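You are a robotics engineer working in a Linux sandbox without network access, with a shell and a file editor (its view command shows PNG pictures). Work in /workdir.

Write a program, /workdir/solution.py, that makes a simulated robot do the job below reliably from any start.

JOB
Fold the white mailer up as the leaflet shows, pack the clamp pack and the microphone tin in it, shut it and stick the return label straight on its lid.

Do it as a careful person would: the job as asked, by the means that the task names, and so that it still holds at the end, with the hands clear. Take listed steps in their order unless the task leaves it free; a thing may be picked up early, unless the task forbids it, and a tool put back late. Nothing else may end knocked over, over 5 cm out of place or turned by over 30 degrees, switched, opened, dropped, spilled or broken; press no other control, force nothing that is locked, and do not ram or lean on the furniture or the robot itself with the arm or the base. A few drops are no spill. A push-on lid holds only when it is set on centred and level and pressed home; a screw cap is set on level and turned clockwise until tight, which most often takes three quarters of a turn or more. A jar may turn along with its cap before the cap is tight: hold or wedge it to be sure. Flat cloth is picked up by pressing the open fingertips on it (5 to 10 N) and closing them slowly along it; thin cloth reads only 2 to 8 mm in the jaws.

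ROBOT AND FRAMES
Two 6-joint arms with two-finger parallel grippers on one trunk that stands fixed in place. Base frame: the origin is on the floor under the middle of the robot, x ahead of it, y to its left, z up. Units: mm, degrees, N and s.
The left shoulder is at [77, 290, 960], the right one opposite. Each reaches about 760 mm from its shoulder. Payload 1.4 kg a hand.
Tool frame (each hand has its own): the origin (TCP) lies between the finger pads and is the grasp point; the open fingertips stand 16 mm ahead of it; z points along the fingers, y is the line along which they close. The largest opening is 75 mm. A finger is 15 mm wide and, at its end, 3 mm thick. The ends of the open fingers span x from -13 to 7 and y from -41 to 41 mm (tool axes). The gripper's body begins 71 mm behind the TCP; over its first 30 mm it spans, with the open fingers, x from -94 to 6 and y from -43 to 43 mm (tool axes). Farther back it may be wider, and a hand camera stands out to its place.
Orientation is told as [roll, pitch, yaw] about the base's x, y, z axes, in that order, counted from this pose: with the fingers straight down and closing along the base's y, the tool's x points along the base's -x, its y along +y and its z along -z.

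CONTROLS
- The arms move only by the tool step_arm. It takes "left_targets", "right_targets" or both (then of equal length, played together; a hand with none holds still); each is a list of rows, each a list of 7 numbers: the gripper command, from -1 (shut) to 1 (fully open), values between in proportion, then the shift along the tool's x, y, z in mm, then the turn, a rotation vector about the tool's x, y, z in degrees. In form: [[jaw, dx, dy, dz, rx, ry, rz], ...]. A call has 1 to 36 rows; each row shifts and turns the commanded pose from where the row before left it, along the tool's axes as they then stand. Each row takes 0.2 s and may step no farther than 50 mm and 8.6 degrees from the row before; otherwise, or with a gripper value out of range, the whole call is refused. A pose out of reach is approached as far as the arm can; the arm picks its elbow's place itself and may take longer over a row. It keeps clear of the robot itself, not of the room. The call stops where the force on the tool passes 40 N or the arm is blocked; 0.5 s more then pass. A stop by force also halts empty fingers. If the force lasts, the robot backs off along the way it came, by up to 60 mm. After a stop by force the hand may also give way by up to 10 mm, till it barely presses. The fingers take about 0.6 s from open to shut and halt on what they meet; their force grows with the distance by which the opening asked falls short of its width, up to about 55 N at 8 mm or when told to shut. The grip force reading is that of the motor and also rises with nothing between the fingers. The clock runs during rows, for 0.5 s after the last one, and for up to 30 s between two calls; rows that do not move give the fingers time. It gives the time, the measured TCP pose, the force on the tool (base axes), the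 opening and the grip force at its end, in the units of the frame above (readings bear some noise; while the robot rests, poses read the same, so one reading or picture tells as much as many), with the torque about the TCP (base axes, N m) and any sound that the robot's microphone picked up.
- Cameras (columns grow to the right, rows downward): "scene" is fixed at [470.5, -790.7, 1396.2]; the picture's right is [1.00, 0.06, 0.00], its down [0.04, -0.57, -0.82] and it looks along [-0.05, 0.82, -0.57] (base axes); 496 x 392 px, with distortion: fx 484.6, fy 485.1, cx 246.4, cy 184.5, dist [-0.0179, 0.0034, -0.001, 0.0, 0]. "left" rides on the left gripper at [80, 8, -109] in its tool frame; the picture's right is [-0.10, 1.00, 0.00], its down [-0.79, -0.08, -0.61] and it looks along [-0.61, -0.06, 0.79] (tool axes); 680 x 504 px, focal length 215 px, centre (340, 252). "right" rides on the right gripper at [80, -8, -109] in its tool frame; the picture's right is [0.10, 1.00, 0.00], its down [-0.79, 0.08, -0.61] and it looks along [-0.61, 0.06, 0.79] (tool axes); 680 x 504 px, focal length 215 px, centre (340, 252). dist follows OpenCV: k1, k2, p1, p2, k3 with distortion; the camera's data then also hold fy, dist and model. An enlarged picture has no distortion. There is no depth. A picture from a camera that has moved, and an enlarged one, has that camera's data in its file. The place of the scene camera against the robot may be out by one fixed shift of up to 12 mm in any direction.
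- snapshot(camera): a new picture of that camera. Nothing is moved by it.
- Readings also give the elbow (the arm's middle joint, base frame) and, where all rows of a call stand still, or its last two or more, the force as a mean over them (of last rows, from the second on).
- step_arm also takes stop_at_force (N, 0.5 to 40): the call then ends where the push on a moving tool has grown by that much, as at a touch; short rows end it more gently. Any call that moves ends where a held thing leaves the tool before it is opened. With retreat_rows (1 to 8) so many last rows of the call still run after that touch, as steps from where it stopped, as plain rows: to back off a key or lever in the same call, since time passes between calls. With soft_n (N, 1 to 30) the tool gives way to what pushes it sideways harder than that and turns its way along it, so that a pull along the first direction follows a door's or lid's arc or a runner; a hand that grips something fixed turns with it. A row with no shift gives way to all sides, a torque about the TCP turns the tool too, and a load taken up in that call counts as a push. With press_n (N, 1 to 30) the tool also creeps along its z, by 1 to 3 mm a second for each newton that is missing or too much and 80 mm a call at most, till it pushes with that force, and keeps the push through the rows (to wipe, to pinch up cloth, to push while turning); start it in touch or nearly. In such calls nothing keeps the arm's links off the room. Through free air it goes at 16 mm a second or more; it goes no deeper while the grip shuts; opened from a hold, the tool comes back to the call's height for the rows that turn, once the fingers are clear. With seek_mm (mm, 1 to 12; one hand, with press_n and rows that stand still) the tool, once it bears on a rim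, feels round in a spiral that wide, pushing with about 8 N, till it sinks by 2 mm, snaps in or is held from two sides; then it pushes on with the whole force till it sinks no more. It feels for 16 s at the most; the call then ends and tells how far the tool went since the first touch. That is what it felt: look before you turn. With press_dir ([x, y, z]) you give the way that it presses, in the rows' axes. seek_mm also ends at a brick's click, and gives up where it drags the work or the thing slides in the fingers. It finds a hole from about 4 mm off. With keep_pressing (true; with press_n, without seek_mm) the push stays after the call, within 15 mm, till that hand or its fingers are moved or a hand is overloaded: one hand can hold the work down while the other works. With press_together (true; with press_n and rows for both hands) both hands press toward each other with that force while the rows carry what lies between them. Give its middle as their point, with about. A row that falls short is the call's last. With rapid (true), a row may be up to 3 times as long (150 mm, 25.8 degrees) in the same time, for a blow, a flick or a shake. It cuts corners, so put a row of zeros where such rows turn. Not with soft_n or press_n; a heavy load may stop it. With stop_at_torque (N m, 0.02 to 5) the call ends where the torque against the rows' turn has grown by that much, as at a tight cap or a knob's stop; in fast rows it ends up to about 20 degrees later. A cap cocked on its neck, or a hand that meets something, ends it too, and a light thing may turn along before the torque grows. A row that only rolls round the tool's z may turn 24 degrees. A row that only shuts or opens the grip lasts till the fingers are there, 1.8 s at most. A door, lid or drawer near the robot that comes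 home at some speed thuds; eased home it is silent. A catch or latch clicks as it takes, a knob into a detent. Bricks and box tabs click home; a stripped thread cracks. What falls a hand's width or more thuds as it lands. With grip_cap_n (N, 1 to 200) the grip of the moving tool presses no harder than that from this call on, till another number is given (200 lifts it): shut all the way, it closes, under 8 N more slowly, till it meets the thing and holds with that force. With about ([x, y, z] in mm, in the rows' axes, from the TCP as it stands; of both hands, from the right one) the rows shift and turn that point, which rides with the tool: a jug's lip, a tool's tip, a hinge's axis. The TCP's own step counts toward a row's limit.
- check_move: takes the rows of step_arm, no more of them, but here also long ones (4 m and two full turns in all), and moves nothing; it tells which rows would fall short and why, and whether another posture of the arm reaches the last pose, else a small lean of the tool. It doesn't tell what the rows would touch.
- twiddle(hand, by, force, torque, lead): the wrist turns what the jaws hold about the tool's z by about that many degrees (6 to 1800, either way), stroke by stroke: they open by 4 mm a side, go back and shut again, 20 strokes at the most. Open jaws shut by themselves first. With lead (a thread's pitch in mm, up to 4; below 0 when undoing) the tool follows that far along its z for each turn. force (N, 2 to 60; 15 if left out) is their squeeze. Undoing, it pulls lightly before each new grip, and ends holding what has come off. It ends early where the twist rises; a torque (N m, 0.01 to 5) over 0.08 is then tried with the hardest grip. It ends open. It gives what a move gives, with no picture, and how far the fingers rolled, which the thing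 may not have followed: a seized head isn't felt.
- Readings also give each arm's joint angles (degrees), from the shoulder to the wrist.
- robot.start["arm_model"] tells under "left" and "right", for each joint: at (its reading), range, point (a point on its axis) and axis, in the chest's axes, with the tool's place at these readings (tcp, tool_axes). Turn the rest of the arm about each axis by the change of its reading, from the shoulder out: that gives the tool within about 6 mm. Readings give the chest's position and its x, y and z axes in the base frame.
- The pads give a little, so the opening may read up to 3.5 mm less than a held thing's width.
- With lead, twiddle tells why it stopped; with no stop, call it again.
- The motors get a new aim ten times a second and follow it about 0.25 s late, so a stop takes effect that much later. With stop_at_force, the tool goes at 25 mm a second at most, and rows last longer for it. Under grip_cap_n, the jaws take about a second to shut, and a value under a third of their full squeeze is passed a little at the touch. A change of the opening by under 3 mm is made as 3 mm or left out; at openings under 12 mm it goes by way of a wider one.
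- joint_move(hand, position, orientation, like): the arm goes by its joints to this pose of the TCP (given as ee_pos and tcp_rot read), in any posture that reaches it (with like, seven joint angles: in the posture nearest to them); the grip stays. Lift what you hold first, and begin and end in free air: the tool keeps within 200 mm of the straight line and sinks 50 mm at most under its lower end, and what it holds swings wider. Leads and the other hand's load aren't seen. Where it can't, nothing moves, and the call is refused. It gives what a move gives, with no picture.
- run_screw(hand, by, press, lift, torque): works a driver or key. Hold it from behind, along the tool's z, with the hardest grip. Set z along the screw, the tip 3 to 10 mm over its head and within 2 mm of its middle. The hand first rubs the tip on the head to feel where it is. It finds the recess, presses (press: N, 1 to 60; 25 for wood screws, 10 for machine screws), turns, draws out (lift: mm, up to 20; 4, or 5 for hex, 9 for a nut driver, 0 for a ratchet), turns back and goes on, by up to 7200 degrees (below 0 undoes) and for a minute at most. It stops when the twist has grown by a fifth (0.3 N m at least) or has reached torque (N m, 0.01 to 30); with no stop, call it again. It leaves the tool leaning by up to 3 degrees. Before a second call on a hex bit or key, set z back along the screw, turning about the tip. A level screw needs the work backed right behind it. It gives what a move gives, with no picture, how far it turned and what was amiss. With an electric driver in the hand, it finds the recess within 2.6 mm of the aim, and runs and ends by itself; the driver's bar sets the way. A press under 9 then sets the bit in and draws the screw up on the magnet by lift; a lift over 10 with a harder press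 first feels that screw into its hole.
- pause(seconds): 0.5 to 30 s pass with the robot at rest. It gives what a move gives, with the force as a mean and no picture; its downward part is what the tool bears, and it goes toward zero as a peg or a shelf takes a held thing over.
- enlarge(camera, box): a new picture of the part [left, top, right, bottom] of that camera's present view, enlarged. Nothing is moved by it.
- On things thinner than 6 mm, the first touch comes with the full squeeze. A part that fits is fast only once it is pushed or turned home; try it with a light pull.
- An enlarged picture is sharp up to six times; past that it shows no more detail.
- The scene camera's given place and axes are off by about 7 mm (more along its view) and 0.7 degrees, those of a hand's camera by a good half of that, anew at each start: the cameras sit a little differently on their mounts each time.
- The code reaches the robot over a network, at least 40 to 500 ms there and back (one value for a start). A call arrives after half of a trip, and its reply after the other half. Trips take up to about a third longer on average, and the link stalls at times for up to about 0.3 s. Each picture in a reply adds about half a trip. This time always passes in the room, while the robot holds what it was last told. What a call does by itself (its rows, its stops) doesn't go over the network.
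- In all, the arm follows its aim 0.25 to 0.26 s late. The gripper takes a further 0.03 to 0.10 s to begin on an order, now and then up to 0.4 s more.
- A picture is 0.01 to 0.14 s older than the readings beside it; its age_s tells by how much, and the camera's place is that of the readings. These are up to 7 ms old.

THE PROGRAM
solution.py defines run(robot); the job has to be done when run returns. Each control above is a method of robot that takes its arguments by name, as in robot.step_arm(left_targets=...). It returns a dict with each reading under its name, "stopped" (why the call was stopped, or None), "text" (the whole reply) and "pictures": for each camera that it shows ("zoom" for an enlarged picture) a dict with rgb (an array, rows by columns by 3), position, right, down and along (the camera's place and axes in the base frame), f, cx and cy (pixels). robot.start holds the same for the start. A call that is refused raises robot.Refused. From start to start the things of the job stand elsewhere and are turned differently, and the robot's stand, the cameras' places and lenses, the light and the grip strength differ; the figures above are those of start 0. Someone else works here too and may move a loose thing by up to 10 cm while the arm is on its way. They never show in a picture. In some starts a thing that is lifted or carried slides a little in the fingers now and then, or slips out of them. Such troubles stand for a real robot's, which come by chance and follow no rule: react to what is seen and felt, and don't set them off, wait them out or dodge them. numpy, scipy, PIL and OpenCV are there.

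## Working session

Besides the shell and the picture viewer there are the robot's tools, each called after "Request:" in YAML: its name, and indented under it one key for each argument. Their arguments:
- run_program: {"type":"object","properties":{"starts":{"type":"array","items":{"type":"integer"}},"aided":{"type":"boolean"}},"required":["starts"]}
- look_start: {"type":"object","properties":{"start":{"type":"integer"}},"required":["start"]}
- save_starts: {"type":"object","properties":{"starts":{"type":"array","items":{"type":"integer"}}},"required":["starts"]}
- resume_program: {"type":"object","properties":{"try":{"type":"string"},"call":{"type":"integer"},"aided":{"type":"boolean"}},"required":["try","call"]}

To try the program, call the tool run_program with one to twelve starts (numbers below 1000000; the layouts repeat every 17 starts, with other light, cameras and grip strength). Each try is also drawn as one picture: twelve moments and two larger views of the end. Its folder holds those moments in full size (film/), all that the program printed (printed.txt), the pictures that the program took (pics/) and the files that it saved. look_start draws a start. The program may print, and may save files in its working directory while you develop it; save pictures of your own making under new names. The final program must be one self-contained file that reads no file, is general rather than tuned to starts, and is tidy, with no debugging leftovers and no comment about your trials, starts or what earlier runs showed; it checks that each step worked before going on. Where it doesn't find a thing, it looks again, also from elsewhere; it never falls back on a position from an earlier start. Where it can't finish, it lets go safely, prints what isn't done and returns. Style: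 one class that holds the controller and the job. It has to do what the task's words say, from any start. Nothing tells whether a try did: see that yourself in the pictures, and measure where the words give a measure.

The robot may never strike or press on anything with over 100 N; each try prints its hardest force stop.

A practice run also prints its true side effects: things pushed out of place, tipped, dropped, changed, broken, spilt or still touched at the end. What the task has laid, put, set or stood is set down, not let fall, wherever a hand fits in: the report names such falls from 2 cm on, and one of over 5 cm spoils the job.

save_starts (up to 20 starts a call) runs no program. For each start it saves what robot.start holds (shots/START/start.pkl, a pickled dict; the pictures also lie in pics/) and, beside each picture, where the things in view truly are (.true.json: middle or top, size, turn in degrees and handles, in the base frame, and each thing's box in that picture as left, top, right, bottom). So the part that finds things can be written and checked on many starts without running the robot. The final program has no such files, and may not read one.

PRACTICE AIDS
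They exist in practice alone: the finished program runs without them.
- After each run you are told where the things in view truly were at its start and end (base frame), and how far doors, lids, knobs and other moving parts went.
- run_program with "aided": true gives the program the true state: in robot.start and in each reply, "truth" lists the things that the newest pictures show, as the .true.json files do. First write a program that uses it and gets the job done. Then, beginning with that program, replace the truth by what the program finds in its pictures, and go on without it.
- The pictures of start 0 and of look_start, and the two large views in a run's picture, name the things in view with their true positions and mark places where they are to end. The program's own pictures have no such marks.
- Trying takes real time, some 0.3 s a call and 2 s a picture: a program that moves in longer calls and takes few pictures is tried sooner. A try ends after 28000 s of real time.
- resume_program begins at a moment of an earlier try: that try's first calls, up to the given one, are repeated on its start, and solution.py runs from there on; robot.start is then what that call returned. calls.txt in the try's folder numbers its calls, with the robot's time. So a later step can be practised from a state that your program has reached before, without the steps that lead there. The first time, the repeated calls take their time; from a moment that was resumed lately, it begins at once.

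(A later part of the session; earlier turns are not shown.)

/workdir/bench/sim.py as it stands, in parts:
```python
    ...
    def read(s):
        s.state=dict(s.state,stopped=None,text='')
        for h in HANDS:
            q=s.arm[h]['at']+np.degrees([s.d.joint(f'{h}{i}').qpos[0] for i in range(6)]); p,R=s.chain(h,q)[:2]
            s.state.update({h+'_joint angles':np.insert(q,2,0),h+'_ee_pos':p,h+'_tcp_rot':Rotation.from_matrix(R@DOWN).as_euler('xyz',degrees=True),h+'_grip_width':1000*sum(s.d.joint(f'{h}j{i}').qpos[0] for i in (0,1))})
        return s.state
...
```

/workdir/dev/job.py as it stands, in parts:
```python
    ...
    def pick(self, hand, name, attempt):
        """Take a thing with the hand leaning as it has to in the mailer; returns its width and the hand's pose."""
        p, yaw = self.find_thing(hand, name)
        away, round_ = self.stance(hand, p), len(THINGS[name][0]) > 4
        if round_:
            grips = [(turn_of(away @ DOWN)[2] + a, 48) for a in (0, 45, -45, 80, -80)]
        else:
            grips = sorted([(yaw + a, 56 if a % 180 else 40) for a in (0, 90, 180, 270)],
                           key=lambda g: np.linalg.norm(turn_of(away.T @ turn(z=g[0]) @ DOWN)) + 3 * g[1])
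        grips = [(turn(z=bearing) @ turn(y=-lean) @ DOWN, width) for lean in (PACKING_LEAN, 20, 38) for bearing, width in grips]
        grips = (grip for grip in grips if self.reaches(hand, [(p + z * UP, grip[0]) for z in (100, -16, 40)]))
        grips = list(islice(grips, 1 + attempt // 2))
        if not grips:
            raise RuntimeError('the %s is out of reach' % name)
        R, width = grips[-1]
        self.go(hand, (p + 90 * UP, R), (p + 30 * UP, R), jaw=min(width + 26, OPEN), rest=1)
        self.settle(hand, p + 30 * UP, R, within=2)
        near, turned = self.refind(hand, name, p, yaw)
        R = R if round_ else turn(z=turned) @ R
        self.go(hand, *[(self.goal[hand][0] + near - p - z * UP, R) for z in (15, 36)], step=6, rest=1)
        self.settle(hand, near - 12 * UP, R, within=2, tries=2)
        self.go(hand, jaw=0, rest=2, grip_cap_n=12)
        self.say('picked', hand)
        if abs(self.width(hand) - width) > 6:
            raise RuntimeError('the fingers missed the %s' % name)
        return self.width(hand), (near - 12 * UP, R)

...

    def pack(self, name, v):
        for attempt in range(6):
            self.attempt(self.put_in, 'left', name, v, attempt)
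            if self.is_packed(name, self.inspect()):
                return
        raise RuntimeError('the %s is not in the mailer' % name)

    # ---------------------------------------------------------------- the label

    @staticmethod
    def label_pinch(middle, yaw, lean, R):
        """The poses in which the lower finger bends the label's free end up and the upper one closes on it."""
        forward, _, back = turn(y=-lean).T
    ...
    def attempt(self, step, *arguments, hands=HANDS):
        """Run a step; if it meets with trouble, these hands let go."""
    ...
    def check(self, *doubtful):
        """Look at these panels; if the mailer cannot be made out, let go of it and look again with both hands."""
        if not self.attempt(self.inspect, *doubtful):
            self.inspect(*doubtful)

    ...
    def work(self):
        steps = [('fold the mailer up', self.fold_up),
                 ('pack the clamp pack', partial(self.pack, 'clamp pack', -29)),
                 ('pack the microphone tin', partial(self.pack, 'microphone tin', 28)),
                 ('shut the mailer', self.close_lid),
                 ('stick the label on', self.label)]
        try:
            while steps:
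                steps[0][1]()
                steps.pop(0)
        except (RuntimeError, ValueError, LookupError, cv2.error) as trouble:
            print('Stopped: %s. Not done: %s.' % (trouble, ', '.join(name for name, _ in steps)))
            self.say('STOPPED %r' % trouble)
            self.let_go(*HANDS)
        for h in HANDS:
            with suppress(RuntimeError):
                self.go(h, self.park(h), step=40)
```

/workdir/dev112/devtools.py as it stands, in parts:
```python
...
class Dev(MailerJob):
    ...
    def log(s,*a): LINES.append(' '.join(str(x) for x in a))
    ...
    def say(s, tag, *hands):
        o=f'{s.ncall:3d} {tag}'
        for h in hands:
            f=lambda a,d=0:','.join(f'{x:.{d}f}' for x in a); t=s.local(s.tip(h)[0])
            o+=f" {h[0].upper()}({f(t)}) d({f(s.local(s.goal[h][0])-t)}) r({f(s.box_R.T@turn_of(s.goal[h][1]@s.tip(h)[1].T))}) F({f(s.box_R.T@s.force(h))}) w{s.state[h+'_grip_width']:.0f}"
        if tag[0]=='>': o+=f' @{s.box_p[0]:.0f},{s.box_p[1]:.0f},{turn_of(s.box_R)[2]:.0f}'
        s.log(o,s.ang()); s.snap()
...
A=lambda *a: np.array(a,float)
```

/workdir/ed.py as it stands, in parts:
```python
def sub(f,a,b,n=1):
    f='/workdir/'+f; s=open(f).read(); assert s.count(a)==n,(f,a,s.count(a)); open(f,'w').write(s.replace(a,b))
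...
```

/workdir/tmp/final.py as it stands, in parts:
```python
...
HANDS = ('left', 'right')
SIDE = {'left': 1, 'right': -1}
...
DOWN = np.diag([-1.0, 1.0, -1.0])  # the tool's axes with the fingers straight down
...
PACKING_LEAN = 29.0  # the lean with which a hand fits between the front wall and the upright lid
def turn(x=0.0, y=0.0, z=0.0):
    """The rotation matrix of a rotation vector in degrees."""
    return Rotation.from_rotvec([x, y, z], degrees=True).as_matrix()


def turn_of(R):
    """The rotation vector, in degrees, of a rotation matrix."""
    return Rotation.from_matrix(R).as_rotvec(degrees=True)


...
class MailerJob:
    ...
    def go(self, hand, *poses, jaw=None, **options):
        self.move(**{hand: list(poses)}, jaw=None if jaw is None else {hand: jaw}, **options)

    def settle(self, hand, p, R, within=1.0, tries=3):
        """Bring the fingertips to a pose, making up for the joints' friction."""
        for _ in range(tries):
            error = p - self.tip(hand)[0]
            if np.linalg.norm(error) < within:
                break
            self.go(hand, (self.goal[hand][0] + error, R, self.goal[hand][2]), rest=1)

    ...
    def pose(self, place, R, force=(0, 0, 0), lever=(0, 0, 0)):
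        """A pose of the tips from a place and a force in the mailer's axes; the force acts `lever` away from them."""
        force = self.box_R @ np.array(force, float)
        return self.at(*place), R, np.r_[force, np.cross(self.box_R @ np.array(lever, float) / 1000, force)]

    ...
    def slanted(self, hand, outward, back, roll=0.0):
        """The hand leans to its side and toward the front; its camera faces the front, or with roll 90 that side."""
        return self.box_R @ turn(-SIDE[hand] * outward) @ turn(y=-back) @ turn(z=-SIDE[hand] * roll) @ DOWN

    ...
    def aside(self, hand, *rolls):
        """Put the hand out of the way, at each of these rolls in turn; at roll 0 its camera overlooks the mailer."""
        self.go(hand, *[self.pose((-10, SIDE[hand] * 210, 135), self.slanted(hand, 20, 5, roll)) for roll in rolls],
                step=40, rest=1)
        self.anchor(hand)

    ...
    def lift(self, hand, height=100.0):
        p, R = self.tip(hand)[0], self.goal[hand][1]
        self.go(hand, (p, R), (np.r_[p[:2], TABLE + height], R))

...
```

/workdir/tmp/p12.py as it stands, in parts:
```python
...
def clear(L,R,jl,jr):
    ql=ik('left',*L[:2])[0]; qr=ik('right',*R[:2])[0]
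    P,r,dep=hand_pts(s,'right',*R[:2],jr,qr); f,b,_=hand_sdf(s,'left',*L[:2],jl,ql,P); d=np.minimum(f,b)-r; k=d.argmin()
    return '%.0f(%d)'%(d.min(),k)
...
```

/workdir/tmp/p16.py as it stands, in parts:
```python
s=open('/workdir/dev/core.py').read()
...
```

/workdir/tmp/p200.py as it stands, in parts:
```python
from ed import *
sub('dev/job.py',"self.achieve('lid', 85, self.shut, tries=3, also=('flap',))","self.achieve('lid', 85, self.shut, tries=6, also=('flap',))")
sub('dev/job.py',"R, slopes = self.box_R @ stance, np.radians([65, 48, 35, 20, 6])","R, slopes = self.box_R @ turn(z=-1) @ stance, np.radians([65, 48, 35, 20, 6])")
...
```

View /workdir/runs/113_start228/film.png

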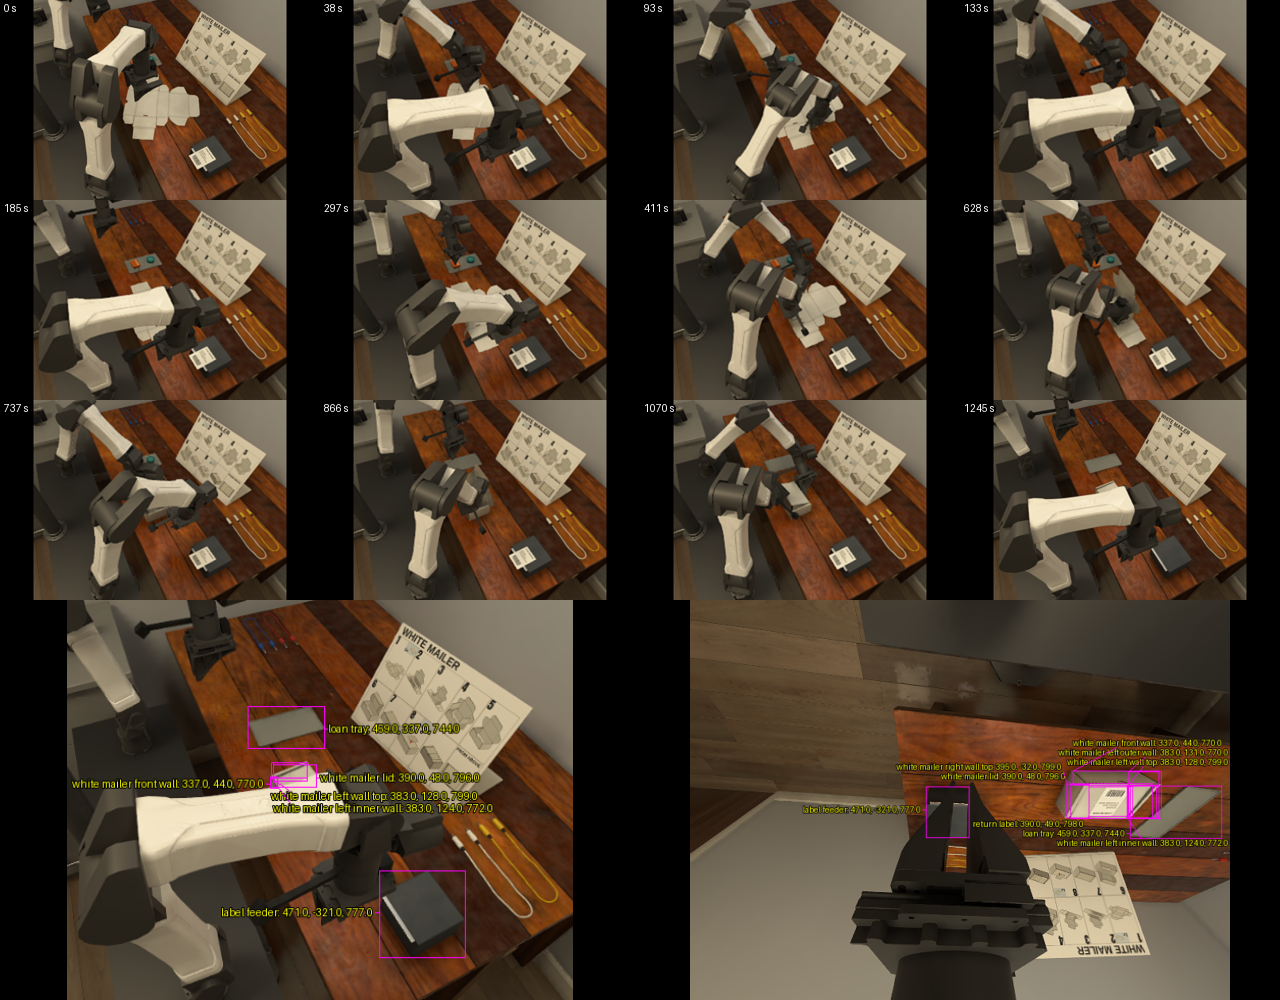

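```bash
cd /workdir && cat mk.py; ls -t dev/e*.py | head -3; cat $(ls -t dev/e*.py | head -1); cat dev/all.py; cat dev/devtools.py; grep -n "packed\|picked\|set L" runs/111_start205/lines.txt runs/112_start210/lines.txt| cut -c1-100; sed -n '/^403 set/,/^418 picked/p' runs/111_start205/lines.txt | cut -c1-160
```

```text
import sys,base64,glob,pickle
# mk.py exp.py [run:call]
src=''.join(open('/workdir/dev/'+f).read() for f in ('core.py','see.py','fit.py','things.py','fold.py','job.py','devtools.py'))
mark=b''
if len(sys.argv)>2:
    r,c=sys.argv[2].split(':'); d=sorted(glob.glob('/workdir/runs/'+r) or glob.glob('/workdir/runs/'+r+'*'))[-1]; S=pickle.load(open(d+'/snap.pkl','rb')); mark=pickle.dumps(S[int(c)])
src+=f'\nMARK={base64.b64encode(mark).decode()!r}\n'+open(sys.argv[1]).read()
compile(src,'solution.py','exec'); open('/workdir/solution.py','w').write(src)
dev/e54.py
dev/e53.py
dev/e52.py
def experiment(s):
    s.achieve('front', 10, s.prise_front, tries=4)
    s.achieve('front', 84, s.raise_front, also=('left front ear', 'right front ear'))
    for hand in HANDS[::-1]:
        s.achieve(hand + ' front ear', 84, s.front_ear, hand)
def experiment(s):
    s.work()

import pickle, base64, zlib, time
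np.set_printoptions(precision=1, suppress=True, linewidth=200)
SHORT={'front':'F','back':'B','lid':'lid','flap':'flap','left front ear':'LFe','right front ear':'RFe','left back ear':'LBe','right back ear':'RBe','left outer':'Lo','right outer':'Ro','left top':'Lt','right top':'Rt','left inner':'Li','right inner':'Ri','left wing':'Lw','right wing':'Rw'}
HIST=[]; SEES=[]; MATCHES=[]; SNAP={}; PICS=[]; LINES=[]
def plain(k): return k.replace('white mailer ','').replace(' wall top',' top').replace(' wall','').replace('tuck ','').replace('lid wing','wing')
class Dev(MailerJob):
    quality=0
    def __init__(s, robot):
        s.ncall=0; s.tag=''; s.known={}
        class W:
            def __getattr__(w, n):
                a=getattr(robot,n)
                if n in ('start','Refused'): return a
                def f(**k):
                    s.ncall+=1; r=a(**k)
                    if r.get('truth') is not None: s.truth=r['truth']
                    for line in r['text'].split('\n'):
                        if n!='check_move' and any(x in line for x in ('sound','heard','click','stopped','reach','thud')): s.log('   !',s.ncall,line[:130])
                    return r
                return f
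        st=dict(robot.start)
        if 'arm_model' not in st or 'left' not in st.get('pictures',{}) or st['time']>0:
            s.robot=W(); s.state=st; s.truth=st.get('truth'); return
        super().__init__(W()); s.truth=st.get('truth')
    def log(s,*a): LINES.append(' '.join(str(x) for x in a))
    def on_look(s, camera, picture, reply):
        pic={k:v for k,v in picture.items() if k!='rgb'}; pic['jpg']=cv2.imencode('.jpg',picture['rgb'][...,::-1],[cv2.IMWRITE_JPEG_QUALITY,96,cv2.IMWRITE_JPEG_SAMPLING_FACTOR,cv2.IMWRITE_JPEG_SAMPLING_FACTOR_444])[1]
        import sys as _s; f=_s._getframe(); names=[]
        while f: names.append(f.f_code.co_name); f=f.f_back
        s.tag=' '.join([n for n in names if n not in ('on_look','look','look_at','view','<listcomp>','<genexpr>')][:2][::-1])
        PICS.append(dict(tag=s.tag,call=s.ncall,cam=camera,pic=pic,truth=reply.get('truth'),box=(s.box_p,s.box_R),tips={h:s.tip(h) for h in HANDS},jaw={h:s.state[h+'_grip_width'] for h in HANDS},q={h:s.joints(h) for h in HANDS},ang=dict(s.angle),gauge=getattr(s,'gauge',None),grips=list(s.grips)))
    def move(s,*a,**k):
        try: super().move(*a,**k)
        finally:
            s.snap(); HIST.append(dict(call=s.ncall,r=None,cmd=dict(s.command),goal=dict(s.goal),state={k:v for k,v in s.state.items() if k not in ('pictures','truth')}))
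    def T(s): return {plain(t['name']):t for t in s.truth or []}
    def ang(s):
        T=s.T(); o=' '.join(f"{v}={T[k]['now']:.0f}" for k,v in SHORT.items() if k in T and abs(T[k]['now'])>0.6)
        if 'white mailer' in T: c,y,t=s.true_box(); c=s.local(c); o+=f" |box {c[0]:.0f},{c[1]:.0f},{c[2]:.0f} y{(y-turn_of(s.box_R)[2]+90)%180-90:.0f} t{t}"
        return o
    def say(s, tag, *hands):
        o=f'{s.ncall:3d} {tag}'
        for h in hands:
            f=lambda a,d=0:','.join(f'{x:.{d}f}' for x in a); t=s.local(s.tip(h)[0])
            o+=f" {h[0].upper()}({f(t)}) d({f(s.local(s.goal[h][0])-t)}) r({f(s.box_R.T@turn_of(s.goal[h][1]@s.tip(h)[1].T))}) F({f(s.box_R.T@s.force(h))}) w{s.state[h+'_grip_width']:.0f}"
        if tag[0]=='>': o+=f' @{s.box_p[0]:.0f},{s.box_p[1]:.0f},{turn_of(s.box_R)[2]:.0f}'
        s.log(o,s.ang()); s.snap()
    def peek(s,h):
        if getattr(s,'peeking',0):
            u,v=s.project(s.lens['scene'],s.tip(h)[0]+A(25,0,-5)); s.look('scene',(max(u-62,0),v-49,max(u-62,0)+124,v+49)); s.gather(1); t=s.T().get('return label')
            if t: s.log('   label from tip',s.gauged(t['centre'])-s.tip(h)[0],t['yaw'],t['tilt'])
    def zoom(s, P, half, cam='scene'): return s.look_at(cam,P,half) if cam!='scene' else s.look('scene')
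    def gauged(s,p): g=getattr(s,'gauge',(0,A(0,0,0))); return turn(z=g[0])@np.array(p,float)+g[1]
    def true_box(s):
        m=s.T()['white mailer']; return s.gauged(m['centre']),m['yaw']+90+getattr(s,'gauge',(0,))[0],m['tilt']
    def calibrate(s):
        super().calibrate(); T={}
        for p in PICS[-3:]: T.update({t['name']:t for t in p['truth'] or []})
        if 'white mailer' in T:
            m=T['white mailer']; d=(turn_of(s.box_R)[2]-m['yaw']-90+90)%180-90; s.gauge=(d,np.r_[(s.box_p-turn(z=d)@np.array(m['centre']))[:2],0]); s.log('gauge %.1f'%d,s.box_p[:2]-m['centre'][:2])
        s.roomz=zlib.compress(np.clip(s.room,-99,99).astype(np.int8).tobytes()); s.snap()
    def gather(s,n):
        T={}
        for p in PICS[-n:]: T.update({plain(t['name']):t for t in p['truth'] or []})
        s.truth=list(T.values()) or s.truth
    def see(s,pictures,*doubtful,play=180):
        n=len(pictures); SEES.append(dict(pics=list(range(len(PICS)-n,len(PICS))),doubt=doubtful,play=play,box=(s.box_p,s.box_R),ang=dict(s.angle))); s.gather(n); p0=s.box_p
        try: super().see(pictures,*doubtful,play=play)
        finally:
            T=s.T(); e=''
            if 'white mailer' in T: c,y,t=s.true_box(); c=s.local(c); e=f"err {c[0]:.0f},{c[1]:.0f},{(y-turn_of(s.box_R)[2]+90)%180-90:.0f}"
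            s.log(f"{s.ncall:3d}   see q{s.quality:.2f} moved {np.linalg.norm(s.box_p-p0):.0f} {e}",' '.join(f"{SHORT[k]}={s.angle[k]:.0f}"+(f"/{T[k]['now']:.0f}" if k in T else '') for k in doubtful)); s.snap()
    def match(s,picture,name,*a):
        r=super().match(picture,name,*a); k=[i for i,p in enumerate(PICS) if p['pic']['p'] is picture['p']]
        MATCHES.append((k[-1] if k else None,name,a,r)); t=k and {t['name']:t for t in PICS[k[-1]]['truth'] or []}.get(name)
        if t: s.log(f"{s.ncall:3d}   match {name} {r[0]:.2f} err",s.box_R.T@(r[1]-s.gauged(t['centre'])),'true yaw %.0f tilt %.0f'%(t['yaw']+s.gauge[0]-turn_of(s.box_R)[2],t['tilt']))
        return r
    def force(s,h): return np.array(s.state[h+'_ft_force'])
    def snap(s):
        d={k:v for k,v in s.__dict__.items() if k not in ('robot','state','truth','views','room','roomz','rim','carries')}
        d['grips']={h:getattr(b,'__name__','by_ear') for h,b in s.grips.items()}
        d['state']={k:v for k,v in s.state.items() if k not in ('pictures','truth','arm_model')}
        SNAP[s.ncall]=(zlib.compress(pickle.dumps(d)),getattr(s,'roomz',None))
    def restore(s,mark):
        d,s.roomz=mark; s.__dict__.update(pickle.loads(zlib.decompress(d))); s.views=[]; s.rim=s.blank_edges(); s.carries=np.array([[s.hangs_on(b,a) for b in PANELS] for a in PANELS])
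        s.grips={h:getattr(s,b) for h,b in s.grips.items()}
        if s.roomz: s.room=np.frombuffer(zlib.decompress(s.roomz),np.int8).reshape(MAP.shape[:2]).astype(float)
def run(robot):
    s=Dev(robot)
    try:
        if MARK: s.restore(pickle.loads(base64.b64decode(MARK)))
        experiment(s)
    except Exception as e:
        import traceback; s.log('ERR',e,[f'{f.name}:{f.lineno}' for f in traceback.extract_tb(e.__traceback__)][2:])
    finally:
        pickle.dump((PICS,s.white,SEES,MATCHES),open('log.pkl','wb')); pickle.dump(SNAP,open('snap.pkl','wb')); pickle.dump((HIST,s.arm),open('hist.pkl','wb')); open('lines.txt','w').write('\n'.join(LINES)+'\n')
def sd(a): return np.sin(np.radians(a))
def cd(a): return np.cos(np.radians(a))
A=lambda *a: np.array(a,float)
runs/111_start205/lines.txt:122:398 picked L(59,279,8) d(-2,-1,-4) r(0,0,0) F(-0,-0,2) w56 RFe=90 LB
runs/111_start205/lines.txt:125:403 set L(-5,-32,10) d(1,1,-3) r(0,-0,0) F(-1,1,5) w56 F=90 B=89 LFe
runs/111_start205/lines.txt:129:   packed clamp pack 0.75 [ -7.1 -16.1  20. ]
runs/111_start205/lines.txt:134:418 picked L(-23,266,7) d(-0,-0,-2) r(0,0,0) F(1,1,0) w47 LFe=90 RFe
runs/111_start205/lines.txt:137:423 set L(1,23,22) d(-6,4,-15) r(1,1,-0) F(-4,4,11) w47 F=90 B=89 LF
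runs/111_start205/lines.txt:141:   packed microphone tin 0.66 [ 7.4 19.  20. ]
runs/112_start210/lines.txt:119:396 picked L(16,227,8) d(-2,-0,-3) r(0,0,-0) F(-0,1,0) w55 LFe=90 RF
runs/112_start210/lines.txt:122:401 set L(-8,-30,8) d(2,-1,-1) r(-0,-0,0) F(-1,2,5) w55 F=90 B=89 LF
runs/112_start210/lines.txt:126:   packed clamp pack 0.73 [ -8.3 -14.6  20. ]
runs/112_start210/lines.txt:133:423 picked L(-64,250,8) d(-1,0,-0) r(0,0,0) F(-1,-0,1) w48 LFe=90 RF
runs/112_start210/lines.txt:136:429 set L(2,19,21) d(-6,7,-14) r(2,2,0) F(-3,1,10) w48 F=90 B=89 LFe
runs/112_start210/lines.txt:140:   packed microphone tin 0.60 [ 2.7 22.4 20. ]
403 set L(-5,-32,10) d(1,1,-3) r(0,-0,0) F(-1,1,5) w56 F=90 B=89 LFe=90 RFe=90 RBe=90 Lo=90 Ro=90 Rt=78 Li=98 Ri=101 |box -1,-5,1 y0 t0
409   see q0.34 moved 9 err 1,-2,-0 
409   match clamp pack 0.75 err [-5.7  7.8  9. ] true yaw 85 tilt 0
409   match clamp pack 0.62 err [-3.4 -2.9  9. ] true yaw 85 tilt 0
   packed clamp pack 0.75 [ -7.1 -16.1  20. ]
411   match microphone tin 0.87 err [-5.9  3.1  8.5] true yaw 102 tilt 0
   find microphone tin 0.87 [344.  296.  760.5] 60
415   match microphone tin 0.77 err [-9.9  2.4  8.5] true yaw 102 tilt 0
   refind 0.77 [-4. -1.  0.] -9
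418 picked L(-23,266,7) d(-0,-0,-2) r(0,0,0) F(1,1,0) w47 LFe=90 RFe=90 RBe=90 Lo=90 Ro=90 Lt=82 Rt=78 Ri=101 Rw=1 |box 1,-2,1 y-0 t0
```

```bash
cd /workdir && cat > tmp/p201.py <<'EOF'
from ed import *
sub('dev/job.py',"""    def pack(self, name, v):
""","""    def make_room(self, hand):
        \"\"\"Push what lies in the mailer toward its right wall, so that a finger fits in beside it.\"\"\"
        R = self.slanted(hand, 0, PACKING_LEAN)
        self.go(hand, *[self.pose(place, R) for place in ((-6, SIDE[hand] * 140, 100), (-6, 22, 88), (-6, 22, 30))], jaw=0, rest=1)
        self.settle(hand, *self.goal[hand][:2], within=2)
        p = self.goal[hand][0]
        self.go(hand, *[(p + self.box_R @ [0, v, -19], R) for v in (0, -28)], step=6, rest=2)
        self.say('pushed', hand)
        self.go(hand, *[self.pose(place, R) for place in ((-6, 8, 16), (-20, 8, 60), (-36, 8, 120))], step=15, rest=1)

    def pack(self, name, v):
""")
sub('dev/job.py',"""        raise RuntimeError('the %s is not in the mailer' % name)
""","""        raise RuntimeError('the %s is not in the mailer' % name)

    def pack_clamps(self):
        self.pack('clamp pack', -29)
        self.attempt(self.make_room, 'left')
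        self.check()
""")
sub('dev/job.py',"partial(self.pack, 'clamp pack', -29)","self.pack_clamps")
EOF
PYTHONPATH=.:$PYTHONPATH python3 tmp/p201.py
cat > dev/e55.py <<'EOF'
def where(s):
    T=s.T(); m=T['white mailer']; R=turn(z=m['yaw']+90)
    for n in ('clamp pack','microphone tin'):
        if n in T: s.log('   true',n,R.T@(np.array(T[n]['centre'])-m['centre']),'yaw %.0f tilt %.0f'%(T[n]['yaw']-m['yaw'],T[n]['tilt']))
    print(*LINES[-14:],sep='\n'); LINES.clear()
def experiment(s):
    s.attempt(s.make_room,'left'); s.check(); where(s)
    s.pack('microphone tin',28); where(s)
EOF
grep -B3 "packed clamp" runs/112_start210/lines.txt runs/112_start211/lines.txt runs/111_start217/lines.txt | cut -c1-90; python3 mk.py dev/e55.py 111_start205:409
```

```text
runs/112_start210/lines.txt-407   see q0.29 moved 8 err -2,1,0 
runs/112_start210/lines.txt-407   match clamp pack 0.73 err [-4.5  8.4  9. ] true yaw 85 t
runs/112_start210/lines.txt-407   match clamp pack 0.59 err [5.6 1.8 9. ] true yaw 85 tilt
runs/112_start210/lines.txt:   packed clamp pack 0.73 [ -8.3 -14.6  20. ]
--
runs/112_start211/lines.txt-408   see q0.34 moved 5 err 0,-2,-0 
runs/112_start211/lines.txt-408   match clamp pack 0.77 err [-4.1  7.3  9. ] true yaw -93 
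runs/112_start211/lines.txt-408   match clamp pack 0.61 err [-11.9   1.8   9. ] true yaw -
runs/112_start211/lines.txt:   packed clamp pack 0.77 [ -8.6 -17.5  20. ]
--
runs/111_start217/lines.txt-413   see q0.33 moved 8 err -0,-1,0 
runs/111_start217/lines.txt-413   match clamp pack 0.76 err [-4.1  7.7  9. ] true yaw 84 t
runs/111_start217/lines.txt-413   match clamp pack 0.61 err [-2. -3.  9.] true yaw 84 tilt
runs/111_start217/lines.txt:   packed clamp pack 0.76 [ -5.9 -16.1  20. ]
```

Request:
resume_program:
  try: "111_start205"
  call: 409
  aided: true

```text
start 205: the program ran to its end; ended at 659 s after 28 calls; force stops 0; side effects: none; picture: runs/114_start205/film.png
truly, at the start (base frame, mm): white mailer middle [376.0, 15.0, 741.0], turned -129.0 degrees; clamp pack middle [419.0, 340.0, 752.0], turned 113.0 degrees; white mailer inside top [379.0, 12.0, 743.0], turned -129.0 degrees; microphone tin middle [328.0, 309.0, 752.0], turned 109.0 degrees; return label middle [354.0, -299.0, 815.0], turned -92.0 degrees; white mailer right outer wall middle [305.0, -72.0, 741.0], turned to -0.0 degrees (shut 90.0, open 0.0); white mailer right wall top middle [285.0, -97.0, 741.0], turned to -0.0 degrees (shut 90.0, open 0.0); white mailer right back ear middle [372.0, -114.0, 741.0], turned to 0.0 degrees (shut 90.0, open 0.0); loan tray middle [373.0, 324.0, 744.0], turned 109.0 degrees; white mailer right inner wall middle [266.0, -121.0, 741.0], turned to -0.0 degrees (shut 90.0, open 0.0); white mailer right front ear middle [250.0, -15.0, 741.0], turned to -0.0 degrees (shut 90.0, open 0.0); white mailer back wall middle [438.0, -36.0, 741.0], turned to -0.0 degrees (shut 90.0, open 0.0); white mailer right lid wing middle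 [441.0, -157.0, 741.0], turned to 0.0 degrees (shut 90.0, open 0.0); white mailer left front ear middle [379.0, 144.0, 741.0], turned to -0.0 degrees (shut 90.0, open 0.0); white mailer front wall middle [314.0, 65.0, 741.0], turned to 0.0 degrees (shut 90.0, open 0.0); white mailer lid middle [499.0, -85.0, 741.0], turned to -0.0 degrees (shut 90.0, open 0.0)
truly, at the end (base frame, mm): white mailer middle [373.0, 49.0, 741.0], turned -85.0 degrees; clamp pack middle [380.0, 13.0, 751.0], turned 102.0 degrees; white mailer inside top [377.0, 49.0, 743.0], turned -85.0 degrees; microphone tin middle [370.0, 76.0, 751.0], turned 112.0 degrees; return label middle [354.0, -299.0, 815.0], turned -92.0 degrees; white mailer right lid wing middle [433.0, -39.0, 849.0], turned to 1.2 degrees (shut 90.0, open 0.0); white mailer left lid wing middle [416.0, 146.0, 849.0], turned to 1.3 degrees (shut 90.0, open 0.0); white mailer left wall top middle [365.0, 129.0, 799.0], turned to 81.7 degrees (shut 90.0, open 0.0); white mailer right wall top middle [380.0, -31.0, 799.0], turned to 77.7 degrees (shut 90.0, open 0.0); loan tray middle [373.0, 324.0, 744.0], turned 109.0 degrees; label feeder middle [395.0, -301.0, 777.0], turned -92.0 degrees; white mailer left outer wall middle [365.0, 132.0, 770.0], turned to 89.6 degrees (shut 90.0, open 0.0); white mailer right outer wall middle [381.0, -34.0, 770.0], turned to 89.6 degrees (shut 90.0, open 0.0); white mailer left inner wall middle [365.0, 125.0, 772.0], turned to 97.5 degrees (shut 90.0, open 0.0); white mailer right inner wall middle [380.0, -27.0, 772.0], turned to 101.4 degrees (shut 90.0, open 0.0); white mailer left back ear middle [394.0, 131.0, 769.0], turned to 89.4 degrees (shut 90.0, open 0.0)
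truly, parts that move: white mailer right outer wall turns from 90 (shut) to 0 (open) degrees: -0 at the start, -0 to 90.5 on the way, 89.6 at the end; white mailer right wall top turns from 90 (shut) to 0 (open) degrees: -0 at the start, -0 to 99.1 on the way, 77.7 at the end; white mailer right back ear turns from 90 (shut) to 0 (open) degrees: 0 at the start, 0 to 172 on the way, 89.5 at the end; white mailer right inner wall turns from 90 (shut) to 0 (open) degrees: -0 at the start, -0 to 102.6 on the way, 101.4 at the end; white mailer right front ear turns from 90 (shut) to 0 (open) degrees: -0 at the start, -77.4 to 172 on the way, 89.5 at the end; white mailer back wall turns from 90 (shut) to 0 (open) degrees: -0 at the start, -0.3 to 89.4 on the way, 89.4 at the end; white mailer right lid wing turns from 90 (shut) to 0 (open) degrees: 0 at the start, 0 to 1.3 on the way, 1.2 at the end; white mailer left front ear turns from 90 (shut) to 0 (open) degrees: -0 at the start, -77.4 to 172 on the way, 89.4 at the end
412 pushed L(-6,-2,9) d(-1,-3,-3) r(0,-0,0) F(-2,4,1) w0 F=90 B=89 LFe=90 RFe=90 LBe=89 Lo=90 Ro=90 Lt=82 Rt=78 Li=98 Ri=101 |box 2,-4,1 y-0 t0
417   see q0.33 moved 3 err 1,-1,-0 
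   true clamp pack [  0.4 -29.3  10. ] yaw 183 tilt 0
   true microphone tin [-14.6 266.8  11. ] yaw 192 tilt 0
419   match microphone tin 0.87 err [-5.9  3.1  8.5] true yaw 102 tilt 0
   find microphone tin 0.87 [344.  296.  760.5] 8
423   match microphone tin 0.79 err [-10.    1.4   8.5] true yaw 102 tilt 0
   refind 0.79 [-4. -2.  0.] -9
426 picked L(-21,267,8) d(-1,0,-2) r(0,0,-0) F(-1,-0,2) w47 LFe=90 RFe=90 RBe=90 Lo=90 Ro=90 Lt=82 Rt=78 Ri=101 Rw=1 |box 1,-1,1 y-0 t0
428 carried L(-8,176,50) d(2,-1,-0) r(0,0,0) F(-3,1,0) w47 LFe=90 LBe=89 Lo=90 Ro=90 Lt=82 Rt=78 Li=98 Lw=1 Rw=1 |box 1,-1,1 y-0 t0
429 carried L(-8,29,89) d(2,-1,-1) r(1,-1,0) F(-2,2,-0) w47 F=90 B=89 LFe=90 LBe=89 Lo=90 Lt=82 Rt=78 Li=98 Lw=1 |box 1,-1,1 y-0 t0
431 set L(-5,27,10) d(1,-0,-3) r(0,-0,0) F(-1,-0,6) w47 F=90 B=89 LFe=90 RFe=90 LBe=89 Lo=90 Ro=90 Lt=82 Li=98 Ri=101 |box 1,-1,1 y-0 t0
437   see q0.35 moved 4 err 2,-0,-1 
437   match microphone tin 0.59 err [-6.8  5.   9. ] true yaw 106 tilt 0
437   match microphone tin 0.81 err [-4.4 -8.6  9. ] true yaw 106 tilt 0
   packed microphone tin 0.81 [-2.2 18.1 20. ]
   true clamp pack [  3.8 -36.5  10. ] yaw 187 tilt 0
   true microphone tin [-0.6 27.2 10. ] yaw 197 tilt 0
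```

```bash
cd /workdir && cat tmp/off.py; sed -n 1,200p dry.py
```

```text
# offline helpers for logs since 081
import sys,glob
exec(''.join(open('/workdir/dev/'+f).read() for f in ('core.py','see.py','fit.py','things.py','fold.py','job.py','devtools.py'))+'\nMARK=""\n')
def load(run):
    P,white,SE,MA=pickle.load(open('/workdir/runs/'+run+'/log.pkl','rb')); s=MailerJob.__new__(MailerJob); s.white=white; s.rim=s.blank_edges()
    s.carries=np.array([[s.hangs_on(b,a) for b in PANELS] for a in PANELS]); s.log=print; return s,P,SE,MA
def pic(s,p):
    d=dict(p['pic']); d['rgb']=np.ascontiguousarray(cv2.imdecode(d['jpg'],1)[...,::-1]); s.look_at=lambda *a:d; s.angle=dict(p['ang']); s.box_p,s.box_R=p['box']; return s.view(d['camera'])
def draw(s,p):
    im=(255*(p['rgb'][...,::-1]/255.)**0.8).astype(np.uint8).copy(); P,ac,w,k=s.edges(p,s.angle)
    if len(P):
        _,e,sight=s.contrast(p,P,ac,1.5)
        for uv,m,v in zip(s.project(p,P),e.max(1),sight):
            if abs(uv).max()<3000: cv2.circle(im,tuple(np.int32((uv-0.5)*8)),12,(255,0,0) if v<0.5 else (0,220,0) if m>0.35 else (0,0,255),-1,cv2.LINE_AA,3)
    return im
def sheet(ims,cols=3,w=520):
    ims=[cv2.resize(i,(w,int(w*.75)),interpolation=cv2.INTER_AREA) for i in ims]
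    while len(ims)%cols: ims.append(0*ims[0])
    cv2.imwrite('/workdir/tmp/a.jpg',np.vstack([np.hstack(ims[k:k+cols]) for k in range(0,len(ims),cols)]))
def truth(P,idx):
    T={}
    for i in idx: T.update({plain(t['name']):t for t in P[i]['truth'] or []})
    g=P[idx[0]]; d,t=g['gauge']; m=T.get('white mailer')
    return T,(None if m is None else (turn(z=d)@np.array(m['centre'])+t, m['yaw']+90+d))
# dry.py layout[,layout] [lim] [exp.py]: run the job on a perfect fake robot, report clearances per call
import sys,types,traceback
exec(open('/workdir/dev/plan.py').read())
src=''.join(open('/workdir/dev/'+f).read() for f in ('core.py','see.py','fit.py','things.py','fold.py','job.py','devtools.py'))+'\nMARK=""\n'+open(sys.argv[3] if len(sys.argv)>3 else '/workdir/dev/all.py').read()
G={}; exec(src,G); ROOMS=pickle.load(open('/workdir/tmp/rooms.pkl','rb'))
def short(a): return {v:a[k] for k,v in G['SHORT'].items()}
class Dry(G['MailerJob']):
    lim=float(sys.argv[2]) if len(sys.argv)>2 else 4
    def __init__(d,k):
        d.q={}; d.ncall=0; d.out={}; d.k=k
        super().__init__(Rb); d.state=dict(d.state); d.room,d.T,d.box_p,d.box_R=ROOMS[k]; d.obst=[]
        t=d.T['return label']; M=turn(z=(t['yaw']+180)%180-90); d.lab=(A(*t['centre']),M); d.obst.append(('feeder',d.lab[0]+M@A(41,0,-38),M,A(60,59,37.5)))
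        a,b=[A(*d.T[n]['centre']) for n in ('clamp pack','microphone tin')]; M=turn(z=np.degrees(np.arctan2(*(a-b)[1::-1])))
        d.obst+=[('tray',(a+b)/2-A(0,0,8),M,A(100,55,4)),('pack',a,M,A(22,28,8.5)),('tin',b,M,A(23,23,8.5))]
        for h in HANDS: d.goal[h]=d.full(d.park(h)); d.q[h]=ik(h,*d.park(h))[0]
        d.cur={h:(*d.tip(h),0) for h in HANDS}
    def joints(d,h): return d.q[h] if h in d.q else super().joints(h)
    def tip(d,h): return d.goal[h][:2] if hasattr(d,'goal') else super().tip(h)
    def body(d,P,r): return min((boxd([P[:,0]-165,np.abs(P[:,2]-875)-15,np.abs(P[:,1])-420])-r)[:-16].min(),(boxd([np.hypot(P[:,0]-60,np.abs(P[:,1])-300)-55,np.abs(P[:,2]-950)-70])-r)[:-22].min())
    def hindrance(d,h,poses):
        T=d.track(h,poses,40,8); q=d.joints(h)
        for p,R,j in T or []:
            q=d.solve(h,p,R,q)[0]
            if d.body(*hand_pts(s,h,p+R@TIP,R,j,q)[:2])<8: return 'body'
        return 'out of reach' if T is None else ''
    def move(d,left=None,right=None,jaw=None,step=30.,swing=7.,rest=0,**o):
        st=[f for f in traceback.extract_stack()[1:-1] if f.name not in('go','achieve','settle','attempt')]; where=' '.join(f.name for f in st[-2:])+f':{st[-1].lineno}'
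        d.ncall+=1; d.jaw.update(jaw or {}); paths={h:d.off_body(h,p) for h,p in zip(HANDS,(left,right)) if p}; T={h:d.track(h,p,step,swing) for h,p in paths.items()}; w={}
        for h in T:
            if T[h] is None: w[h[0]+'UNREACH']=-[k for k in range(len(paths[h])) if d.track(h,paths[h][:k+1],step,swing) is None][0]; T[h]=[]; d.q[h]=ik(h,*paths[h][-1][:2])[0]
        s.box_p,s.box_R=d.box_p,d.box_R; n=max([len(t) for t in T.values()]+[0])
        X=card(short(d.angle)); names=np.concatenate([[n]*len(x) for n,x in X.items()]); Xw=np.concatenate(list(X.values()))
        for k in range(n):
            for h in T:
                if T[h]:
                    p,R,j=T[h][min(k,len(T[h])-1)]; d.q[h]=d.solve(h,p,R,d.joints(h))[0]; d.cur[h]=(p+R@TIP,R,j)
            for h in T if (n-1-k)%2==0 else []:
                o_=G['OTHER'][h]; P,r,dep=hand_pts(s,h,*d.cur[h],d.joints(h)); f,b,_=hand_sdf(s,o_,*d.goal[o_][:2],d.jaw[o_],d.joints(o_),P) if o_ not in T else hand_sdf(s,o_,*d.cur[o_],d.joints(o_),P)
                c=[('arm',(np.minimum(f,b)-r).min()-(0 if 'label' in where or 'lid' in where else 18)),('board',d.body(P,r)-4),('joint',d.margin(h,d.joints(h))+1)]
                c+=[(nm,(boxd((np.abs((P-c0)@M)-hs).T)-r).min()) for nm,c0,M,hs in d.obst if not any(x in where for x in ('pick','take_label','put_in','set_down'))]
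                if st[-1].name in ('aside','back_up','guide','lift','over_flap','stick_label','take_label','show_label','pick','find') or 'back=' in (st[-1].line or ''):
                    f,b,_=hand_sdf(s,h,*d.cur[h],d.joints(h),Xw); c.append((':'+names[np.minimum(f+4,b).argmin()],np.minimum(f+4,b).min()))
                for nm,v in c: w[h[0]+nm]=min(w.get(h[0]+nm,999),v)
        for h in paths:
            d.goal[h]=d.full(paths[h][-1]); d.jaw[h]=d.cur[h][2]; d.cur[h]=(*d.goal[h][:2],d.jaw[h])
        for h in HANDS: d.state[h+'_grip_width']=getattr(d,'w',60)
        for k,v in w.items():
            if v<d.lim: OUT.setdefault((where,k),{}).setdefault(d.k,[]).append(v)
    def say(d,*a):
        if 'trouble' in a[0] or 'STOP' in a[0]: print(d.k,a[0])
        if a[0]=='squeezed': d.clicks+=1
    def log(d,*a):
        if 'dodge' in a[0] or 'target' in a[0] or 'diagonal' in a[0]: print(d.k,traceback.extract_stack()[-6].name,*a)
    def see(d,*a,**k):
        if 'flap' in a: d.angle['flap']=max(d.angle['flap'],45)
    def view(d,*a): return {}
    def look(d,*a): return {}
    look_at=look
    def calibrate(d):
        for h in HANDS: d.go(h,d.park(h))
    locate_blank=calibrate
    def steer(d,target,heading,press): super().steer(target,heading,press); d.box_p,d.box_R=target,turn(z=heading)
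    def match(d,pic,n,origin,*a):
        if len(a)>3: return 1,origin,0
        t=d.T[n]; return 1,A(*t['centre'][:2],origin[2]),(t['yaw'] if n!='return label' else (t['yaw']+180)%180-90)
    def refind(d,h,n,p,yaw):
        d.w=48 if 'tin' in n else 40 if abs((d.goal[h][1][:,1]@turn(z=yaw)[:,0]))<0.5 else 56; print(d.k,'grip 56') if d.w==56 and 'pack' in n else 0; return p,0
    def is_packed(d,*a): return True
    def find_thing(d,h,n): return d.find(h,n,760.5,0.5)[:2]
    def find_label(d,h): return d.find(h,'return label',815.5,0.5)[:2]
    def label_on_lid(d): d.inspect('lid'); return 0
OUT={}
for k in (range(17) if sys.argv[1]=='all' else eval('['+sys.argv[1]+']')):
    d=Dry(k)
    try: G['experiment'](d)
    except Exception as e: print(k,'ERR',e,[f'{f.name}:{f.lineno}' for f in traceback.extract_tb(e.__traceback__)][-4:])
for (where,k),v in OUT.items(): print(where,k,' '.join(f'{n}:{min(x):.0f}' for n,x in v.items()) if len(v)<7 else f'x{len(v)} {min(map(min,v.values())):.0f}..{max(map(min,v.values())):.0f}')
```

```bash
cd /workdir && cp dev112/job.py tmp/job112.py && cat > tmp/p202.py <<'EOF'
from ed import *
import re
s=open('/workdir/dev/job.py').read()
a=s.index('    def make_room'); b=s.index('    def pack(self')
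open('/workdir/tmp/make_room.txt','w').write(s[a:b])
s=s[:a]+s[b:]
a=s.index('\n    def pack_clamps'); b=s.index("\n    # ---------------------------------------------------------------- the label")
s=s[:a]+s[b:]
s=s.replace("self.pack_clamps","partial(self.pack, 'clamp pack', -29)")
open('/workdir/dev/job.py','w').write(s)
sub('dev/job.py',"""        else:
            grips = sorted([(yaw + a, 56 if a % 180 else 40) for a in (0, 90, 180, 270)],
                           key=lambda g: np.linalg.norm(turn_of(away.T @ turn(z=g[0]) @ DOWN)) + 3 * g[1])
""","""        else:  # taken across its short side, the pack leaves room in the mailer for the fingers that bring the tin
            grips = sorted([(yaw + a, 56 if a % 180 else 40) for a in (0, 90, 180, 270)],
                           key=lambda g: np.linalg.norm(turn_of(away.T @ turn(z=g[0] + 15 * SIDE[hand]) @ DOWN)) + 5.5 * g[1])
""")
EOF
PYTHONPATH=.:$PYTHONPATH python3 tmp/p202.py; diff dev/job.py dev112/job.py
cat > tmp/e56.py <<'EOF'
def experiment(d):
    d.box_p,d.box_R=A(384,40,740),np.eye(3)
    d.angle.update({'front':89,'back':89})
    for h in HANDS: d.angle.update({h+' front ear':89,h+' back ear':89,h+' outer':90,h+' top':82,h+' inner':98})
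    t=d.T['clamp pack']; y0=t['yaw']; out=[]
    for yaw in [y0]+list(range(60,125,8)):
        t['yaw']=yaw
        for h in HANDS: d.aside(h,0)
        w,(p,R)=d.pick('left','clamp pack',0); g=-R[:,0]
        out.append('%d:%d/%d/%d'%(yaw,w,np.degrees(np.arctan2(R[1,2],R[0,2])),np.degrees(np.arccos(-R[2,2]))))
        d.lift('left',45); R=d.slanted('left',0,29); d.go('left',d.pose((-6,175,50),R))
    print(d.k,np.round(t['centre'][:2]),*out)
EOF
timeout 570 python3 dry.py all 4 tmp/e56.py 2>&1 | grep -v "grip 56" | tail -40
```

```text
10c10
<         else:  # taken across its short side, the pack leaves room in the mailer for the fingers that bring the tin
---
>         else:
12c12
<                            key=lambda g: np.linalg.norm(turn_of(away.T @ turn(z=g[0] + 15 * SIDE[hand]) @ DOWN)) + 5.5 * g[1])
---
>                            key=lambda g: np.linalg.norm(turn_of(away.T @ turn(z=g[0]) @ DOWN)) + 3 * g[1])
129,130c129,130
<         R, slopes = self.box_R @ turn(z=-1) @ stance, np.radians([65, 48, 35, 20, 6])
<         arc = [self.pose((46 - length * np.cos(a), -4 - v, LID_TOP + length * np.sin(a)), R) for a in slopes]
---
>         R, slopes = self.box_R @ stance, np.radians([65, 48, 35, 20, 6])
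>         arc = [self.pose((45 - length * np.cos(a), -v, LID_TOP + length * np.sin(a)), R) for a in slopes]
175c175
<                 if skew is None or abs(skew) > 8:
---
>                 if skew is None or abs(skew) > 8 or self.angle['lid'] < 84:
177,178d176
<                 if self.angle['lid'] < 85:
<                     self.achieve('lid', 85, self.shut, also=('flap',))
180c178
<         raise RuntimeError('the label is not straight on the lid')
---
>         raise RuntimeError('the label is not straight on the shut lid')
214c212
<             print('A step went wrong and is taken up again: %s' % trouble)
---
>             print('Trying again, since %s.' % trouble)
427c425
<         self.achieve('lid', 85, self.shut, tries=6, also=('flap',))
---
>         self.achieve('lid', 85, self.shut, tries=3, also=('flap',))
0 [454. 276.] -25:40/-25/29 60:40/59/29 68:40/68/29 76:40/-104/29 84:40/-96/29 92:40/-87/29 100:40/-80/29 108:40/-72/29 116:40/-64/29 124:40/-55/29
1 [419. 340.] 113:40/-67/29 60:40/59/29 68:40/68/29 76:40/76/29 84:56/-5/29 92:40/-87/29 100:40/-80/29 108:40/-72/29 116:40/-64/29 124:40/-55/29
2 [466. 389.] 70:40/70/29 60:40/59/29 68:40/68/29 76:40/76/29 84:40/84/29 92:40/-87/29 100:40/-80/29 108:40/-72/29 116:40/-64/29 124:40/-55/29
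3 [480. 301.] -139:40/40/29 60:40/59/29 68:40/68/29 76:56/-14/29 84:40/-96/29 92:40/-87/29 100:40/-80/29 108:40/-72/29 116:40/-64/29 124:40/-55/29
4 [552. 277.] -140:40/40/29 60:40/59/29 68:40/68/29 76:56/-14/29 84:56/-5/29 92:40/-87/29 100:40/-80/29 108:40/-72/29 116:40/-64/29 124:40/-55/29
5 [450. 314.] -139:40/40/29 60:40/59/29 68:40/68/29 76:40/76/29 84:40/-96/29 92:40/-87/29 100:40/-80/29 108:40/-72/29 116:40/-64/29 124:40/-55/29
6 [410. 256.] 87:40/-93/29 60:40/59/29 68:56/-22/29 76:40/-104/29 84:40/-96/29 92:40/-87/29 100:40/-80/29 108:40/-72/29 116:40/-64/29 124:40/-55/29
7 [411. 339.] -88:40/-88/29 60:40/59/29 68:40/68/29 76:40/76/29 84:56/-5/29 92:40/-87/29 100:40/-80/29 108:40/-72/29 116:40/-64/29 124:40/-55/29
8 [387. 330.] -139:40/40/29 60:40/59/29 68:40/68/29 76:40/76/29 84:40/-96/29 92:40/-87/29 100:40/-80/29 108:40/-72/29 116:40/-64/29 124:40/-55/29
9 [454. 357.] -155:40/25/29 60:40/59/29 68:40/68/29 76:40/76/29 84:56/-5/29 92:40/-87/29 100:40/-80/29 108:40/-72/29 116:40/-64/29 124:40/-55/29
10 [449. 230.] -3:40/-3/29 60:40/59/29 68:40/-112/29 76:40/-104/29 84:40/-96/29 92:40/-87/29 100:40/-80/29 108:40/-72/29 116:40/-64/29 124:40/-55/29
11 [278. 298.] -55:40/-55/29 60:40/59/29 68:40/68/29 76:40/76/29 84:40/-96/29 92:40/-87/29 100:40/-80/29 108:40/-72/29 116:40/-64/29 124:40/-55/29
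12 [442. 332.] 57:40/57/29 60:40/59/29 68:40/68/29 76:40/76/29 84:40/-96/29 92:40/-87/29 100:40/-80/29 108:40/-72/29 116:40/-64/29 124:40/-55/29
13 [486. 287.] 93:40/-87/29 60:40/59/29 68:40/68/29 76:40/-104/29 84:40/-96/29 92:40/-87/29 100:40/-80/29 108:40/-72/29 116:40/-64/29 124:40/-55/29
14 [422. 292.] -25:40/-25/29 60:40/59/29 68:40/68/29 76:56/-14/29 84:40/-96/29 92:40/-87/29 100:40/-80/29 108:40/-72/29 116:40/-64/29 124:40/-55/29
15 [425. 285.] -141:40/39/29 60:40/59/29 68:40/68/29 76:40/-104/29 84:40/-96/29 92:40/-87/29 100:40/-80/29 108:40/-72/29 116:40/-64/29 124:40/-55/29
16 [346. 419.] 162:40/-18/29 60:40/59/29 68:40/68/29 76:40/76/29 84:40/84/29 92:40/92/29 100:56/9/29 108:40/-72/29 116:40/-64/29 124:40/-55/29
experiment lift:936 ltray x17 -2..-2
experiment lift:936 lpack x17 -7..-7
experiment pick:1386 l:Lw 3:-2 13:-16
experiment pick:1390 l:Lw 3:-2 10:2 13:-16
experiment lift:936 l:Lw 3:-2 10:4 13:-16
experiment pick:1391 l:Lw 10:2 13:-6
```

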